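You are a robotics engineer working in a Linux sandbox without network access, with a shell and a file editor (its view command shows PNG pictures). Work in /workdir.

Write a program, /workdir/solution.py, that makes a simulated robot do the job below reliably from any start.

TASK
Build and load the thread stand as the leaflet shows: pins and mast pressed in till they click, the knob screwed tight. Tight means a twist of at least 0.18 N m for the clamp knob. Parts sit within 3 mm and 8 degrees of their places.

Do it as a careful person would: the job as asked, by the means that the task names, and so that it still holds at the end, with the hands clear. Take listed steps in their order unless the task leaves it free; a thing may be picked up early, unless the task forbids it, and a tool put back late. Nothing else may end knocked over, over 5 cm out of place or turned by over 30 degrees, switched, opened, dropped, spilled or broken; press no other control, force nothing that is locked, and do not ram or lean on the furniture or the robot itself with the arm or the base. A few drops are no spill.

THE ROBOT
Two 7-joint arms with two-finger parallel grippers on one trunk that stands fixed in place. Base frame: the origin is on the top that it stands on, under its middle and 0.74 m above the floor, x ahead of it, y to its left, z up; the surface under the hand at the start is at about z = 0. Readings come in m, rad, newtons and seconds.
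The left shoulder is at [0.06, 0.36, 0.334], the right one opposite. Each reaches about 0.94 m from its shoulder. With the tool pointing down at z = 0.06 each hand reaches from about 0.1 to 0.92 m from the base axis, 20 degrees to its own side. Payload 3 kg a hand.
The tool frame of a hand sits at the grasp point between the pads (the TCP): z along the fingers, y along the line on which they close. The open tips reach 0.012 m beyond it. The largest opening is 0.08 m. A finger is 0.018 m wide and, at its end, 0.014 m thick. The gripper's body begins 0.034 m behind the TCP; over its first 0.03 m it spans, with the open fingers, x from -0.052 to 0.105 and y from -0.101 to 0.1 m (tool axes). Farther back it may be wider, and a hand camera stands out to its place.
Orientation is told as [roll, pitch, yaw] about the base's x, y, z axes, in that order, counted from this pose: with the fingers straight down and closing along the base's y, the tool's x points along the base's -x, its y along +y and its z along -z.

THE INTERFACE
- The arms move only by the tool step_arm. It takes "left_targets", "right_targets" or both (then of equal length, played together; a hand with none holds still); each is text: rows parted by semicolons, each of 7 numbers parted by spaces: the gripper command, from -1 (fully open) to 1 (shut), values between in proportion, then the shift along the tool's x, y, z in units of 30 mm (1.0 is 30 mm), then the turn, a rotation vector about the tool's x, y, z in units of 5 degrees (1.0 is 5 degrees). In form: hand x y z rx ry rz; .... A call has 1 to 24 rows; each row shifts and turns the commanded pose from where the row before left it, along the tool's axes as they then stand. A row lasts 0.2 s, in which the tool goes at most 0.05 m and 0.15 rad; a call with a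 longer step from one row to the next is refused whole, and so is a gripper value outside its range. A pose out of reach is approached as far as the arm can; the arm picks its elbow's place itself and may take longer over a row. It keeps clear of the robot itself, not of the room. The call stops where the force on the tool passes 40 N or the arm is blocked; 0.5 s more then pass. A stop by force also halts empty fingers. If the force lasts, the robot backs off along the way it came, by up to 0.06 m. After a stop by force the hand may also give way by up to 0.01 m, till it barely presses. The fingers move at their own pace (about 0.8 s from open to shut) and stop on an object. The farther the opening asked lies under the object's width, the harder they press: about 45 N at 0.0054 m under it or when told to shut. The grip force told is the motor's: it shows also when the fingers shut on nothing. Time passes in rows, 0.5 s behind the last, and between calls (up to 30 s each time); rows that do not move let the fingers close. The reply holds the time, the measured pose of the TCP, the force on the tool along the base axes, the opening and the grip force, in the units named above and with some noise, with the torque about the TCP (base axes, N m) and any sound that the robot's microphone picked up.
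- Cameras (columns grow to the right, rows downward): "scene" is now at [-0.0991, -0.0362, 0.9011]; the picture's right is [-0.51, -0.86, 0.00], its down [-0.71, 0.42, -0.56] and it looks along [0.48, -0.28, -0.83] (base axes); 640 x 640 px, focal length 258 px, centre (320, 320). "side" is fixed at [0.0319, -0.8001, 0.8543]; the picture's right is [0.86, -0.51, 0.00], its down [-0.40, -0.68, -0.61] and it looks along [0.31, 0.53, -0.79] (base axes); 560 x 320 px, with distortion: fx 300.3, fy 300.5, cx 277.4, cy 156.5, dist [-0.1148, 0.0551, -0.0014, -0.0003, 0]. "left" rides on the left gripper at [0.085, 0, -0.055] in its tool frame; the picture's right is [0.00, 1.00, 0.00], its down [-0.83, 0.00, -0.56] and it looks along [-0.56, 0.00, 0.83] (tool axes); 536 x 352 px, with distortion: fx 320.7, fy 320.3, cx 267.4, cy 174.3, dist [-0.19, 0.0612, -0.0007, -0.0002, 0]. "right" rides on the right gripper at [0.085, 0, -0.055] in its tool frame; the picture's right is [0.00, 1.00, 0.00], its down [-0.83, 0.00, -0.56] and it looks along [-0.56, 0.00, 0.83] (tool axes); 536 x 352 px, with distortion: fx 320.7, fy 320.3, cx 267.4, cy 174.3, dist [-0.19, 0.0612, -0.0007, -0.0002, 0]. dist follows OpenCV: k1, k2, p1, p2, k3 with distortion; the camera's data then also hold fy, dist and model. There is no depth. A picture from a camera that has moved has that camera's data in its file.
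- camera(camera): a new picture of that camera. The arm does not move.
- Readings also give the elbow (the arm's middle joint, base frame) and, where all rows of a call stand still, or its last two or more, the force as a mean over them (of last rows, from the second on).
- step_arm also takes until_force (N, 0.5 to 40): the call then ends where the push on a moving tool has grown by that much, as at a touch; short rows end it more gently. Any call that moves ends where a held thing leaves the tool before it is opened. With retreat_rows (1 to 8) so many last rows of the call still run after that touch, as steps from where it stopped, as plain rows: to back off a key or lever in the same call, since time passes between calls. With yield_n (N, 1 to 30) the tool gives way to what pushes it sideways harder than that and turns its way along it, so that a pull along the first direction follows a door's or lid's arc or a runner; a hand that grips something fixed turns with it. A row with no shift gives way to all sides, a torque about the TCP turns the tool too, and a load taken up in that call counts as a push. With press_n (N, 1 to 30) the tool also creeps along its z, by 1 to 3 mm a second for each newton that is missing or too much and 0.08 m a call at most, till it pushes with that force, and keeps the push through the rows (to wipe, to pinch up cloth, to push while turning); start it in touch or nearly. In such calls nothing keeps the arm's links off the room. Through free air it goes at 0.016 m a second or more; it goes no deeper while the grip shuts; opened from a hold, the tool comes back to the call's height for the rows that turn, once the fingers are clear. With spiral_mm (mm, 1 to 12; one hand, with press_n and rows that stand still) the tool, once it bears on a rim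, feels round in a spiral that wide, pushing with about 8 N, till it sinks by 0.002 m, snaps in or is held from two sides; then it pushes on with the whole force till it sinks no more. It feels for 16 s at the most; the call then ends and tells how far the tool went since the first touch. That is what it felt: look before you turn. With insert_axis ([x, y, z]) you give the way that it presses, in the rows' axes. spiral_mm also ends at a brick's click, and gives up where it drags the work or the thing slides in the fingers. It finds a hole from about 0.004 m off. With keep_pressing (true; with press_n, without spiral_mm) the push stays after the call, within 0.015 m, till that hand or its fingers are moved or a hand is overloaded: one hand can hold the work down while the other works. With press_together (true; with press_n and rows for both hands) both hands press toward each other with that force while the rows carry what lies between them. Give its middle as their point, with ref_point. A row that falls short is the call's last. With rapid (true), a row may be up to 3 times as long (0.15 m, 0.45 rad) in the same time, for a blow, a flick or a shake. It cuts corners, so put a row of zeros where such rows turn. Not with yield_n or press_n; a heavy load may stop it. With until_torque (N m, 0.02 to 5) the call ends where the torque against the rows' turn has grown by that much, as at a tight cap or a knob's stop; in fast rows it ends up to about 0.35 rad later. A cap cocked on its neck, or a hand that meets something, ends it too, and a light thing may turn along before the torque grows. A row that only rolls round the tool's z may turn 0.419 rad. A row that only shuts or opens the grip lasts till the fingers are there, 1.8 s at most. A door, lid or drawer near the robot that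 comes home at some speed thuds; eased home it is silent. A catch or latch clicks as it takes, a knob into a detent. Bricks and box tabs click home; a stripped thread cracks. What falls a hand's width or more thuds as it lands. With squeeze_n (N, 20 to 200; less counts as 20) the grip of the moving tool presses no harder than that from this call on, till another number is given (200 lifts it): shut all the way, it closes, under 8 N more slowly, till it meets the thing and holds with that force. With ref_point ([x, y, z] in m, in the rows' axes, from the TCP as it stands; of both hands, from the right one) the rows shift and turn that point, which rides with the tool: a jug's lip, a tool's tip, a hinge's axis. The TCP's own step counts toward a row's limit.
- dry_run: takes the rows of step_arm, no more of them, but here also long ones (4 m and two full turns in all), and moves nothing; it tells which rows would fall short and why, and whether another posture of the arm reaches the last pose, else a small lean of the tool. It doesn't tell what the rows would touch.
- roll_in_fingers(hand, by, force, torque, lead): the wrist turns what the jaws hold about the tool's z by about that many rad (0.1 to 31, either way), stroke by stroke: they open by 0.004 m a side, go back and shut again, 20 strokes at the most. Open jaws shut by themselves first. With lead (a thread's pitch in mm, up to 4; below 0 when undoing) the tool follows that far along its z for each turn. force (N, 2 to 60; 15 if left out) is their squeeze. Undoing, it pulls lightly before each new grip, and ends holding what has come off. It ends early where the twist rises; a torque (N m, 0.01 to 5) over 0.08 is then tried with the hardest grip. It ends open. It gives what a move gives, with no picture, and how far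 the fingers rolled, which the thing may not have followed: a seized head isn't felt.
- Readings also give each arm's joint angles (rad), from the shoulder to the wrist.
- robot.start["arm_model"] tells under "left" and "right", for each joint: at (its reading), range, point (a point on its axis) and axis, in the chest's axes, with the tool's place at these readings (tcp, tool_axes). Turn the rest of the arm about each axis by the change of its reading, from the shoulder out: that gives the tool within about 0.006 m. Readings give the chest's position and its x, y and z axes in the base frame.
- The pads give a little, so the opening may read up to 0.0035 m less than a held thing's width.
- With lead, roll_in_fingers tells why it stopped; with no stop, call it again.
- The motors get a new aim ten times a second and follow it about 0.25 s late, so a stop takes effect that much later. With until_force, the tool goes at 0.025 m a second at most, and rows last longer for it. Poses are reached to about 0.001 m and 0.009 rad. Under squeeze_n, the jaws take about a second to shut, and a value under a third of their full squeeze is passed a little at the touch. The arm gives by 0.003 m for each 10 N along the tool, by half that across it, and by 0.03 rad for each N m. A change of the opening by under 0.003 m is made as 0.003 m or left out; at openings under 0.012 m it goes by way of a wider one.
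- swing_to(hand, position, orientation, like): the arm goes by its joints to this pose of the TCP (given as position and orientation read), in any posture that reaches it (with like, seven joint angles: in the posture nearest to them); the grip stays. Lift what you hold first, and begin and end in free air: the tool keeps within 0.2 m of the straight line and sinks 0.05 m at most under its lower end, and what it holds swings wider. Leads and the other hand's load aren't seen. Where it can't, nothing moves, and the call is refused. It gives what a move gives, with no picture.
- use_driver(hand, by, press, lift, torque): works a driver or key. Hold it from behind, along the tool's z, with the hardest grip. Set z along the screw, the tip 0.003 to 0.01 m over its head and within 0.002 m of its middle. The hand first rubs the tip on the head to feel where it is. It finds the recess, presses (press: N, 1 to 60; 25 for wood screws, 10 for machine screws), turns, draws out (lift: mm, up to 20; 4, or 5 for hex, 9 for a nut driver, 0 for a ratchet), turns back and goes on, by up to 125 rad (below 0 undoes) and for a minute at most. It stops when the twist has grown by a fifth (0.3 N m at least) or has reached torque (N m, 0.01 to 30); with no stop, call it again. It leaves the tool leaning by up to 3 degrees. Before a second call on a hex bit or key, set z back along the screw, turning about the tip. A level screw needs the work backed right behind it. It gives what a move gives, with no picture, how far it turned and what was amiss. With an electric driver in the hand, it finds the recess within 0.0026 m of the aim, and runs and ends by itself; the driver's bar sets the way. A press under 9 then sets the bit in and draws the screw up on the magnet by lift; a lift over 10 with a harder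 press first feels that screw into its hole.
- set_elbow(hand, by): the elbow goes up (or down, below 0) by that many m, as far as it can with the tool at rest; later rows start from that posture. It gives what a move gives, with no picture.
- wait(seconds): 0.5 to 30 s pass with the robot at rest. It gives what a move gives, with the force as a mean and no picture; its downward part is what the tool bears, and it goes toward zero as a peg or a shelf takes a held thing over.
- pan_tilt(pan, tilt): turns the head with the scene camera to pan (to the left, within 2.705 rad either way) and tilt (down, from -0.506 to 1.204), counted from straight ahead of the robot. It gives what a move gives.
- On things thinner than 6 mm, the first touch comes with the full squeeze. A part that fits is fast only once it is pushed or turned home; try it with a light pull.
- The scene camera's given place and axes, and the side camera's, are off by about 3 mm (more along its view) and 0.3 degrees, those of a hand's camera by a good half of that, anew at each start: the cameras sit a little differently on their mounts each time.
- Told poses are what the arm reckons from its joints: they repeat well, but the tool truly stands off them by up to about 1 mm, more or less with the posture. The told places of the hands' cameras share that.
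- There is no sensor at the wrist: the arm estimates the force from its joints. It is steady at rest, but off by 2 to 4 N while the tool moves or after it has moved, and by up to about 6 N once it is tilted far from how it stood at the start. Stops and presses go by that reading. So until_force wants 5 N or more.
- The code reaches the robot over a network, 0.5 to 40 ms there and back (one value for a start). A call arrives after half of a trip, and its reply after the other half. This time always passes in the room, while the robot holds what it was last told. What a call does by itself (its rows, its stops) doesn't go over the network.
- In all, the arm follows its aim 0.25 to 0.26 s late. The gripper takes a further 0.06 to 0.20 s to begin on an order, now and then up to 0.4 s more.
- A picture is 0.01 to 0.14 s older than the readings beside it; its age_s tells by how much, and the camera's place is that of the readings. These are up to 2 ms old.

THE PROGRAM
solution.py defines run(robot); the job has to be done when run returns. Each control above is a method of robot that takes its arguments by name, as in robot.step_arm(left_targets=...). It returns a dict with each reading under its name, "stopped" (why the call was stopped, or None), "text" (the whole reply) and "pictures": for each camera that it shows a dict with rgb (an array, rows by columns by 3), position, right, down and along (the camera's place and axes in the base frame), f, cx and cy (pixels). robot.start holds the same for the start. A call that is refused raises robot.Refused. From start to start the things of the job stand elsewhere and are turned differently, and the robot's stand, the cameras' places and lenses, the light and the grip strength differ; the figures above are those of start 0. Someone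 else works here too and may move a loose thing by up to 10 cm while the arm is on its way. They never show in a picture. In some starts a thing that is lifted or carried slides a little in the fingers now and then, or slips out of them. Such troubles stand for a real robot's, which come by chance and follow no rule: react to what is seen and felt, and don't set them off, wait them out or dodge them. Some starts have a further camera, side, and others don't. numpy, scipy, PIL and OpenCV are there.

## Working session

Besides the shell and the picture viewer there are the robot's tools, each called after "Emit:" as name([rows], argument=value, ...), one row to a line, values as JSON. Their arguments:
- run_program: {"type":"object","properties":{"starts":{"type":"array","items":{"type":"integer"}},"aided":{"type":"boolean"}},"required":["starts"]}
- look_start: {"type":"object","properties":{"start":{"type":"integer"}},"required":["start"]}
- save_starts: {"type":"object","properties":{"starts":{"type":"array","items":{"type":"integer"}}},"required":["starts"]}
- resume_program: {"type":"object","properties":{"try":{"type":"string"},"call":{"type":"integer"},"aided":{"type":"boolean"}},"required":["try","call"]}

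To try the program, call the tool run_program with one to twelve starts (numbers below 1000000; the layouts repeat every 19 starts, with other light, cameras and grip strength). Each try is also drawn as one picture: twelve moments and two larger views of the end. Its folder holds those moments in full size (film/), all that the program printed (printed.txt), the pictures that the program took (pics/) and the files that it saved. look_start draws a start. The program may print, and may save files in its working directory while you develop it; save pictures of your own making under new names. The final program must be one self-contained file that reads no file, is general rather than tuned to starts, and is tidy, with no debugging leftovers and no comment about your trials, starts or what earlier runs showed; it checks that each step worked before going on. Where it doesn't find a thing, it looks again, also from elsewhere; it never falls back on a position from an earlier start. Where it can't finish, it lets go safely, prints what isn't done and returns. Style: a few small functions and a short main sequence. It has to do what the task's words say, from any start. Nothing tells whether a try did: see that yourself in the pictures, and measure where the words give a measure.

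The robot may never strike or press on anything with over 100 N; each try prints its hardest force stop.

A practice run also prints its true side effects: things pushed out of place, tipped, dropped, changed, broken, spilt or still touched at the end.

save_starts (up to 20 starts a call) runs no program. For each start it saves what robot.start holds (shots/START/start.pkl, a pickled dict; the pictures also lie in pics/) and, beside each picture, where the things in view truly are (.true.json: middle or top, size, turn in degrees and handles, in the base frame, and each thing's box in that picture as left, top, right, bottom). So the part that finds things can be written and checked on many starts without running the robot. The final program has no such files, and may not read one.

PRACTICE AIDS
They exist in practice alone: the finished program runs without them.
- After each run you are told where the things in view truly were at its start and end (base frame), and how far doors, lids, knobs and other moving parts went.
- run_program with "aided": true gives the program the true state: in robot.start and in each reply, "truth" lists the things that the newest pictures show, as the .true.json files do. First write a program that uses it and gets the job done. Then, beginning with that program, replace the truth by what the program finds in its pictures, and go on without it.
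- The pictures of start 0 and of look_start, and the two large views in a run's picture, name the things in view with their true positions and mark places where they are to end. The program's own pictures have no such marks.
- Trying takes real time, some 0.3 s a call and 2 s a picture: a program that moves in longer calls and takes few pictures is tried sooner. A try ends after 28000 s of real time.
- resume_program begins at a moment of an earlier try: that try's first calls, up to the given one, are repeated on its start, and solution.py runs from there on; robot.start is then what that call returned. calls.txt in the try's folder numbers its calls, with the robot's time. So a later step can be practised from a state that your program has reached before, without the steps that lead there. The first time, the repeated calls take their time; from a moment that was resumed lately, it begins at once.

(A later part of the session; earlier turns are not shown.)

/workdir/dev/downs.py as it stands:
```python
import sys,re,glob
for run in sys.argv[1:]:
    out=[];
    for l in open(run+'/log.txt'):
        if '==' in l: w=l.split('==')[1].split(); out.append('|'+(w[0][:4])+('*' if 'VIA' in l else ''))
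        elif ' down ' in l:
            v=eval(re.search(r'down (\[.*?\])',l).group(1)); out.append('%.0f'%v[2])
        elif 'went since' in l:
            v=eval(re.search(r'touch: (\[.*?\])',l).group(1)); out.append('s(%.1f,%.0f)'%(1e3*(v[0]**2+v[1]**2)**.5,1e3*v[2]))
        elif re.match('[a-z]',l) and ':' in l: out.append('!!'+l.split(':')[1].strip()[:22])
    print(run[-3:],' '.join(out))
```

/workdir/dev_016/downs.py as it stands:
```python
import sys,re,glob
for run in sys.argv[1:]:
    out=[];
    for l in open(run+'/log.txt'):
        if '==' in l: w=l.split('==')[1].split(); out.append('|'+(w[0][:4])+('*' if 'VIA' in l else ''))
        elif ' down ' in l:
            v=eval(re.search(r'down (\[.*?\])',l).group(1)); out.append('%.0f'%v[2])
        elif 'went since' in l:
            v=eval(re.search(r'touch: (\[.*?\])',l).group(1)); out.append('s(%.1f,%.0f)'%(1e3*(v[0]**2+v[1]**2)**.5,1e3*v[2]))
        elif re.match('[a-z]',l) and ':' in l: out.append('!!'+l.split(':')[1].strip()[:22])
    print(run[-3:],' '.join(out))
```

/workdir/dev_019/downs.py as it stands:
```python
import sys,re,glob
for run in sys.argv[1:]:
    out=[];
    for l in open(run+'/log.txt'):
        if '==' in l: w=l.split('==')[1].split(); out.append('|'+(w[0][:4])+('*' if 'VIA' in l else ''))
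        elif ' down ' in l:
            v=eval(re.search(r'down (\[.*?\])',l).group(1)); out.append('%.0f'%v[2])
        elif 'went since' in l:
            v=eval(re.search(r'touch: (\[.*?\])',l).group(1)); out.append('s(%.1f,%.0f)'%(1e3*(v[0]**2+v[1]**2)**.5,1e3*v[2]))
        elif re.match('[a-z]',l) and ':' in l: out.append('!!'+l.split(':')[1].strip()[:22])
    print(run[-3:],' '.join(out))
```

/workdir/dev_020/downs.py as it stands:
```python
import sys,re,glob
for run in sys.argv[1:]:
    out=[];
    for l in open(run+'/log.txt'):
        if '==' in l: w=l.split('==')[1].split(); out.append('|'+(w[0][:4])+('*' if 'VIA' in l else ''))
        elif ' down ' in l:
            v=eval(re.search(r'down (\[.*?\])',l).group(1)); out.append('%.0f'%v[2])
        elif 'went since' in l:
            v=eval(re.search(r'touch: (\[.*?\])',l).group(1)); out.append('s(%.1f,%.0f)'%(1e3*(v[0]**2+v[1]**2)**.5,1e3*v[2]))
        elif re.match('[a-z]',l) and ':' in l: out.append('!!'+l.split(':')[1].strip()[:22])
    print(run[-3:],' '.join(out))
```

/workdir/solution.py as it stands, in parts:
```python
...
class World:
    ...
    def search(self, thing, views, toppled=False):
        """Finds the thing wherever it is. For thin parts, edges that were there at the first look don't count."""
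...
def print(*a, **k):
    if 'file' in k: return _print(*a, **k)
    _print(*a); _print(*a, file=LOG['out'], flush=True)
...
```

```bash
cd /workdir; python dev/downs.py runs/027_start20* | cut -c1-330; grep -E "roll|narrow|back up" runs/027_start20*/log.txt | awk -F'[/:]' '{print $2,$4}' | awk '{k=$1; $1=""; a[k]=a[k] $0} END{for(k in a) print k,a[k]}' | sed 's/\[ *[0-9]*\]//g; s/roll//g' | sort
```

```text
000 |pin 4 4 |pin 5 5 |pin 11 6 6 |hold -4 -4 |hold -4 -4 |hold 47 42 s(2.4,-1) -11 -11 |red -0 -0 |crea 0 0 |blue -0 -0 |mast 1 |guid 1 1 |knob 4 3 s(1.4,-3)
001 |pin 5 5 |pin 4 4 |pin 4 4 |hold -4 -4 |hold -4 -4 |hold -3 -3 |red 0 0 |crea 0 0 |blue -2 -2 |mast 1 |guid -0 -0 |knob 4 4 s(2.4,-4)
002 |pin 3 3 |pin 5 5 |pin 4 4 |hold -4 -4 |hold -3 -3 |hold -4 -4 |red 2 2 |crea 0 0 |blue -0 -0 |mast 1 |guid 10 -0 -0 |knob 4 3 s(3.6,-4)
003 |pin 4 4 |pin 3 3 |pin 3 3 |hold -4 -4 |hold -4 -4 |hold -4 -4 |red -0 -0 |crea -0 -0 |blue -0 -0 |mast 26 1 |guid 27 25 s(2.2,-9) 15 s(3.9,-7) 7 |knob 3 2 s(0.4,-3)
004 |pin 10 5 5 |pin 2 2 |pin 4 4 |hold -4 -4 |hold -5 -5 |hold -4 -4 |red -0 -0 |crea 0 0 |blue -0 -0 |mast 0 |guid* |guid 11 11 s(2.1,-10) 0 0 |knob* |knob 3 3 s(1.3,-3)
005 |pin 5 5 |pin 11 5 5 |pin 11 5 5 |hold -4 -4 |hold -2 -2 |hold -5 -5 |red 0 0 |crea 0 0 |blue 0 0 |mast 0 |guid 9 9 s(1.3,-11) -2 -2 |knob 5 4 s(3.4,-4)
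006 |pin 4 4 |pin 10 6 6 |pin 6 6 |hold -3 -3 |hold -3 -3 |hold -5 -5 |red 0 0 |crea -0 -0 |blue -0 -0 |mast 26 1 |guid 10 10 s(1.4,-11) -2 -2 |knob -0 -0
007 |pin 4 4 |pin 5 5 |pin 3 3 |hold -4 -4 |hold -5 -5 |hold 3 3 |red -0 -0 |crea -0 -0 |blue 0 0 |mast 1 |guid 10 10 s(2.0,-11) -1 -1 |knob 4 3 s(1.2,-4)
008 |pin 2 2 |pin 4 4 |pin 3 3 |hold -5 -5 |hold -4 -4 |hold -5 -5 |red -0 -0 |crea -0 -0 |blue 0 0 |mast 1 |guid 10 10 s(1.0,-11) -1 -1 |knob -0 -0
009 |pin 4 4 |pin 4 4 |pin !!the left arm did not g |pin 4 4 |hold -5 -5 |hold -4 -4 |hold -3 -3 |red -0 -0 |crea -0 -0 |blue -1 -1 |mast 1 |guid 0 0 |knob 3 3 s(1.3,-3)
010 |pin 9 5 5 |pin 4 4 |pin 5 5 |hold -4 -4 |hold -3 -3 |hold -4 -4 |red !!the right arm did not  |red 0 0 |crea -0 -0 |blue -0 -0 |mast 26 1 |guid -1 -1 |knob 2 0 0
011 |pin 6 6 |pin 5 5 |pin 4 4 |hold -3 -3 |hold -4 -4 |hold -4 -4 |red -2 -2 |crea -0 -0 |blue !!it slipped out of the  |blue -0 -0 |mast 1 |guid 13 6 6 |knob 3 3 s(0.7,-3)
027_start2000    0.2433 False   0.2445 False   0.2432 False   0.2429 True
027_start2001    0.2439 False   0.2453 False   0.2435 False   0.244 True
027_start2002    0.2431 False   0.2445 False   0.2424 False   0.243 True
027_start2003    0.2437 False   0.2444 False   0.2419 False   0.2427 True
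027_start2004    0.2444 False   0.2444 False   0.2443 False   0.2408 False   0.2423 False   0.2425 True
027_start2005    0.2456 False   0.2451 False   0.2437 False   0.2423 True
027_start2006    0.2442 False   0.2462 False   0.2439 False   0.2427 True
027_start2007    0.2434 False   0.2455 False   0.2417 False   0.2429 True
027_start2008    0.2435 False   0.2444 False   0.2427 False   0.2437 True
027_start2009    0.243 False   0.2449 False   0.243 False   0.2436 True
027_start2010   back up 4   0.2434 False   0.2451 False   0.2421 False   0.2425 True
027_start2011    0.2448 False   0.2455 False   0.2429 False   0.2436 True
```

```bash
cd /workdir; for s in 2009 2010; do grep -B8 -A2 "out of reach" runs/027_start$s/log.txt | cut -c1-220; done; grep -E "^\[.*(==|roll)" runs/027_start2004/log.txt | cut -c1-120
```

```text
[ 197] down [-0.0524, -0.0817, 4.1004] steps [[-1.1,-0.4,0.6],[0.7,0.2,0.1],[0.4,-0.1,-0.1],[-0.4,0.5,-0.4]]
[ 197] down [-0.0524, -0.0817, 4.1004]
[ 199] step_arm ['heard: snap']
[ 203]   see k020 pin 0.55  [0.2462, -0.1211, 0.012] yaw -76.6 tilt 0.0 err [-0.8, -1.1, -0.0]
[ 203] dry left left hand would fall short: row 6, 7, 8, 9, 10, 11, 12, 13, 14 (row 6: the arm would meet the other arm; short by 0.026 m and 0.07 rad; another postur
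[ 203] dry left left hand would fall short: row 14, 15, 16, 17, 18, 19, 20 (row 14: the arm would meet the other arm; short by 0.099 m and 0.175 rad; another posture 
[ 203] == pin left cost 0.6076 fails 2 direct [-1.26, 0.71, 0.08, 0.73, 0.0, -0.2] [-1.16, 0.4, 0.09, 0.09, 0.0, -0.2]
[ 203] dry left left hand would fall short: row 6, 7, 8, 9, 10, 11 (row 6: the arm would meet the other arm; short by 0.026 m and 0.07 rad; another posture of the arm
pin: the left arm did not get there (out of reach)
[ 218] RETRY
[ 271] views 9
[ 330] dry right right hand would fall short: row 21, 22, 23, 24 (row 21: the arm would meet the robot's body; short by 0.008 m and 0.0 rad; no clear posture reaches t
[ 330] == holder left cost 1.3032 fails 4 direct [-0.77, 0.33, 0.03, 0.51, 0.0, 0.6] [-1.23, 0.38, 0.08, -0.24, 0.0, 0.6]
[ 344]   see k030 holder 0.57  [0.2348, 0.2347, 0.004] yaw 0.0 tilt 0.0 err [-0.2, -1.3, 0.0]
[ 356]   see k031 base 0.68  [0.3301, 0.0407, 0.0] yaw 155.9 tilt 0.0 err [0.1, -1.3, -0.0]
[ 363] down [0.9838, 0.4036, -4.1029] steps [[-0.0,-0.4,0.1],[-0.1,0.5,-0.6],[-0.1,-0.7,1.0],[1.0,0.4,-0.1]]
[ 363] down [0.9838, 0.4036, -4.1029]
[ 365]   see k032 holder 0.47  [0.261, 0.094, 0.0259] yaw -69.1 tilt 0.0 err [0.0, -1.0, 1.9]
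[ 375] == red cone right cost 0.2606 fails 0 direct [1.2, 0.73, 0.08, 0.37, 0.0, 0.0] [0.82, 0.52, 0.1, 0.07, 0.0, 0.0]
red cone: the right arm did not get there (out of reach)
[ 392] RETRY
[ 404] back up 4
[ 149] == pin right cost 0.3592 fails 0 direct [-0.47, 0.31, 0.08, -0.7, -0.0, 0.2] [0.7, 0.37, 0.09, -0.05, -0.0, 0.2]
[ 180] == pin right cost 0.629 fails 0 direct [-0.52, 0.33, 0.08, -0.66, -0.0, 0.6] [1.13, 0.35, 0.09, 0.04, -0.0, 0.6]
[ 211] == pin right cost 0.764 fails 0 direct [-0.68, 0.31, 0.08, -2.33, -0.0, 0.4] [1.19, 0.32, 0.09, -0.54, -0.0, 0.4]
[ 261] == holder left cost 0.4274 fails 0 direct [-1.12, 0.48, 0.03, -0.45, 0.0, 0.4] [-1.13, 0.67, 0.08, 0.46, 0.0, 0.4
[ 292] == holder left cost 0.4621 fails 0 direct [-0.81, 0.6, 0.03, 0.81, 0.0, 0.4] [-1.14, 0.62, 0.08, 1.26, -0.0, 0.4]
[ 317] == holder left cost 0.7201 fails 0 direct [-1.3, 0.45, 0.03, -0.27, 0.0, 0.4] [-1.27, 0.58, 0.08, 1.39, -0.0, 0.4
[ 358] == red cone right cost 0.0174 fails 0 direct [1.02, 0.51, 0.08, 0.55, 0.0, 0.0] [0.61, 0.34, 0.1, 0.03, 0.0, 0.0]
[ 400] == cream cone left cost 0.0182 fails 0 direct [-0.68, 0.46, 0.08, -0.11, 0.0, 0.0] [-1.21, 0.55, 0.1, -0.5, 0.0, 
[ 432] == blue cone left cost 0.0468 fails 0 direct [-1.07, 0.32, 0.08, 0.02, 0.0, 0.0] [-1.36, 0.51, 0.1, -0.35, 0.0, 0
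[ 471] == mast right cost 0.668 fails 0 direct [-0.06, 0.38, 0.2, 0.72, 0.0, 0.6] [0.4, 0.33, 0.2, -1.33, -0.0, 0.6]
[ 503] == guide right cost 4.2951 fails 0 VIA [0.32       0.05689842 0.004     ] [-0.62, 0.37, 0.03, -0.42, -0.07, 0.54]
[ 544] == guide left cost 0.4176 fails 0 direct [-1.05, 0.35, 0.02, -1.3, 0.01, 0.32] [-1.14, 0.65, 0.23, 1.79, -0.0, 0.
[ 602] == knob right cost 4.2106 fails 0 VIA [0.28       0.02706951 0.004     ] [-0.57, 0.43, 0.02, 0.04, 0.0, 0.0] [1.0
[ 643] == knob left cost 0.004 fails 0 direct [-0.99, 0.4, 0.02, -0.06, 0.0, 0.0] [-1.26, 0.6, 0.25, 0.07, 0.0, 0.0]
[ 742] roll 0.2444 False
[ 806] roll 0.2444 False
[ 874] roll 0.2443 False
[ 940] roll 0.2408 False
[1007] roll 0.2423 False
[1029] roll 0.2425 True
```

```bash
cd /workdir; cat dev/calls.py; python dev/calls.py runs/027_start2009 202 222 | cut -c1-420; echo; python dev/calls.py runs/027_start2010 374 412 | cut -c1-420; echo; grep roll_in runs/027_start2004/calls_full.txt | sed 's/.*\] \[.\(.*\)/\1/' | cut -c1-400
```

```text
import sys,re
run,a,b=sys.argv[1],float(sys.argv[2]),float(sys.argv[3])
for l in open(run+'/calls_full.txt'):
    if l.startswith('None') or not a<=float(l.split()[0])<=b: continue
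    m=re.match(r"(\S+) (\S+) (\S+) (\{.*?\}) (\[.*?\]) (\[.*?\]) (\[.*?\]) (\S+) (\S+) (\[.*?\]) (\[.*?\]) (.*)",re.sub(r"'insert_axis': \[.*?\],? ?",'',l))
    t,c,s,o,p,r,f,w,g,j,e,x=m.groups()
    print(t,c[:4],s[0],o.replace("'",''),p,r,f,w,g,j if len(sys.argv)>4 else '',x[:130] if x!='[]' else '')
203.3 step l {} [0.2461, -0.1193, 0.1441] [0.003, -0.389, -1.862] [-0.3, -1.2, -0.1] 0.0319 0.0  
210.3 step l {} [0.4086, -0.1953, 0.4134] [0.001, -0.176, -1.287] [0.3, -0.9, 0.7] 0.0319 0.0  
214.6 step l {} [0.2893, -0.3544, 0.2815] [0.007, -0.195, -1.314] [0.6, -1.1, 1.4] 0.0319 0.0  
215.3 step l {} [0.2891, -0.3545, 0.2814] [0.007, -0.195, -1.314] [0.5, -1.1, 1.3] 0.0319 0.1  
218.3 step l {until_force: 15} [0.2896, -0.3544, 0.3408] [0.007, -0.195, -1.314] [0.3, 0.4, -0.6] 0.0319 0.0  

375.4 step l {} [0.1883, 0.8234, 0.3597] [-0.005, -0.003, 1.3] [0.6, -0.2, 0.7] 0.0458 0.1  
382.1 step r {} [0.672, -0.2654, 0.3611] [0.0, -0.004, 0.817] [-2.8, -3.3, 0.5] 0.0714 0.0  
388.7 step r {} [0.3093, 0.3236, 0.1945] [-0.002, 0.006, 2.37] [-1.3, -3.6, 0.2] 0.0714 0.0  
389.4 step r {} [0.3093, 0.3236, 0.1948] [-0.003, 0.006, 2.37] [-1.4, -3.6, 0.1] 0.0714 0.0  
392.3 step r {until_force: 15} [0.3091, 0.3237, 0.2553] [-0.003, 0.006, 2.37] [-1.6, -1.3, 0.6] 0.0714 0.1  
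398.5 step r {} [0.6823, -0.3009, 0.3618] [-0.003, -0.006, 0.73] [-0.8, -1.6, 0.4] 0.0714 0.0  
404.4 step r {} [0.2037, -0.8237, 0.3593] [0.004, -0.002, -1.283] [0.3, -1.6, 1.0] 0.0714 0.0  

fingers rolled: 8.552', 'strokes: 8']
fingers rolled: 7.33', 'strokes: 7']
fingers rolled: 7.33', 'strokes: 7']
fingers rolled: 7.156', 'strokes: 7']
fingers rolled: 7.33', 'strokes: 7']
fingers rolled: 0.192', 'strokes: 2', 'stopped: the twist at the wrist rose to the torque asked for']
```

```bash
cd /workdir; for s in 2000 2001 2002 2005 2007 2009; do grep roll_in runs/027_start$s/calls_full.txt | python3 -c "
import sys,re
print([ (l.split()[0],l.split()[2][0],re.search(r'rolled: ([\d.]+)',l).group(1),re.search(r'strokes: (\d+)',l).group(1)) for l in sys.stdin])"; done;  grep roll_in runs/027_start2004/calls_full.txt | cut -c1-330; grep -h "rolled" -r runs/021_start1010/printed.txt runs/023_start1009/printed.txt runs/024_start1006/printed.txt | head -3 | cut -c1-300; grep -l "fingers rolled" dev*/*.py runs/*/solution.py | head
```

```text
[('627.5', 'r', '12.566', '6'), ('679.9', 'r', '12.566', '6'), ('731.9', 'r', '12.566', '6'), ('747.2', 'r', '0.297', '2')]
[('598.1', 'r', '12.566', '6'), ('643.0', 'r', '12.566', '5'), ('696.6', 'r', '12.566', '5'), ('719.7', 'r', '0.017', '2')]
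[('602.5', 'r', '12.566', '6'), ('656.2', 'r', '12.566', '6'), ('709.4', 'r', '12.566', '6'), ('724.8', 'r', '0.384', '2')]
[('588.2', 'r', '12.566', '5'), ('641.1', 'r', '12.566', '5'), ('694.1', 'r', '12.566', '5'), ('717.2', 'r', '0.367', '2')]
[('579.7', 'r', '12.566', '5'), ('632.6', 'r', '12.566', '5'), ('685.8', 'r', '12.566', '5'), ('710.0', 'r', '0.506', '2')]
[('682.3', 'r', '12.566', '5'), ('736.9', 'r', '12.566', '5'), ('791.1', 'r', '12.566', '5'), ('817.7', 'r', '0.489', '2')]
742.1 roll_in_fingers left {'hand': 'left', 'by': 12.566370614359172, 'lead': 1.0, 'torque': 0.3} [0.243, -0.2155, 0.2444] [0.0, 0.0, 3.072] [-0.2, -0.1, -0.7] 0.0446 0.2 [0.993, 0.269, 0.284, 1.962, -0.094, 0.923, -1.885] [0.1281, 0.2129, 0.618] ['fingers rolled: 8.552', 'strokes: 8']
806.1 roll_in_fingers left {'hand': 'left', 'by': 12.566370614359172, 'lead': 1.0, 'torque': 0.3} [0.2438, -0.2156, 0.2444] [0.009, -0.011, 3.061] [-0.9, 0.0, -0.8] 0.0443 0.1 [0.747, 0.297, 0.545, 1.963, -0.175, 0.925, -1.845] [0.1479, 0.22, 0.615] ['fingers rolled: 7.33', 'strokes: 7']
874.2 roll_in_fingers left {'hand': 'left', 'by': 12.566370614359172, 'lead': 1.0, 'torque': 0.3} [0.2441, -0.2155, 0.2443] [0.007, 0.004, 3.049] [-0.5, 0.4, -1.5] 0.0456 0.1 [0.63, 0.323, 0.674, 1.963, -0.25, 0.93, -1.806] [0.1599, 0.223, 0.613] ['fingers rolled: 7.33', 'strokes: 7']
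940.4 roll_in_fingers left {'hand': 'left', 'by': 12.566370614359172, 'lead': 1.0, 'torque': 0.3} [0.2433, -0.2155, 0.2408] [-0.002, 0.004, -3.073] [-1.4, 0.2, 0.3] 0.0446 0.1 [0.593, 0.344, 0.719, 1.957, -0.283, 0.942, -1.621] [0.1659, 0.2229, 0.6108] ['fingers rolled: 7.156', 'strokes: 7']
1006.9 roll_in_fingers left {'hand': 'left', 'by': 12.566370614359172, 'lead': 1.0, 'torque': 0.3} [0.2434, -0.2157, 0.2423] [-0.004, -0.002, -3.091] [-1.1, 0.2, 0.2] 0.0443 0.1 [0.557, 0.354, 0.757, 1.953, -0.297, 0.951, -1.632] [0.1709, 0.2238, 0.6099] ['fingers rolled: 7.33', 'strokes: 7']
1029.3 roll_in_fingers left {'hand': 'left', 'by': 12.566370614359172, 'lead': 1.0, 'torque': 0.3} [0.2437, -0.2154, 0.2425] [0.0, 0.003, -2.337] [-0.3, -0.1, 0.5] 0.0454 0.0 [0.654, 0.325, 0.649, 1.958, -0.244, 0.937, -0.911] [0.1589, 0.2209, 0.6131] ['fingers rolled: 0.192', 'strokes: 2', 'stopped: the twist at the wrist rose 
roll [0.3582, -0.0132, 0.2431] [0.0, 0.014, -1.43] [-0.8, 0.0, 0.8] 0.0453 [('guide', -37.0, [0.341, -0.038, 0.218]), (' mast', -36.0, [0.358, -0.014, 0.123]), (' knob', 8.0, [0.358, -0.014, 0.237])] ['stops so far: 1', 'fingers rolled: 12.566']
roll [0.3584, -0.013, 0.2446] [-0.002, -0.007, -1.442] [-0.2, 1.1, 1.8] 0.0453 [('guide', -31.0, [0.343, -0.04, 0.218]), (' mast', -36.0, [0.358, -0.014, 0.123]), (' knob', 5.0, [0.358, -0.014, 0.235])] ['stops so far: 1', 'fingers rolled: 12.566']
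roll [0.3585, -0.0131, 0.2419] [-0.002, 0.002, -1.449] [0.0, 1.2, 1.6] 0.0453 [('guide', -31.0, [0.343, -0.04, 0.218]), (' mast', -36.0, [0.358, -0.014, 0.123]), (' knob', 5.0, [0.358, -0.014, 0.233])] ['stops so far: 1', 'fingers rolled: 12.566']
```

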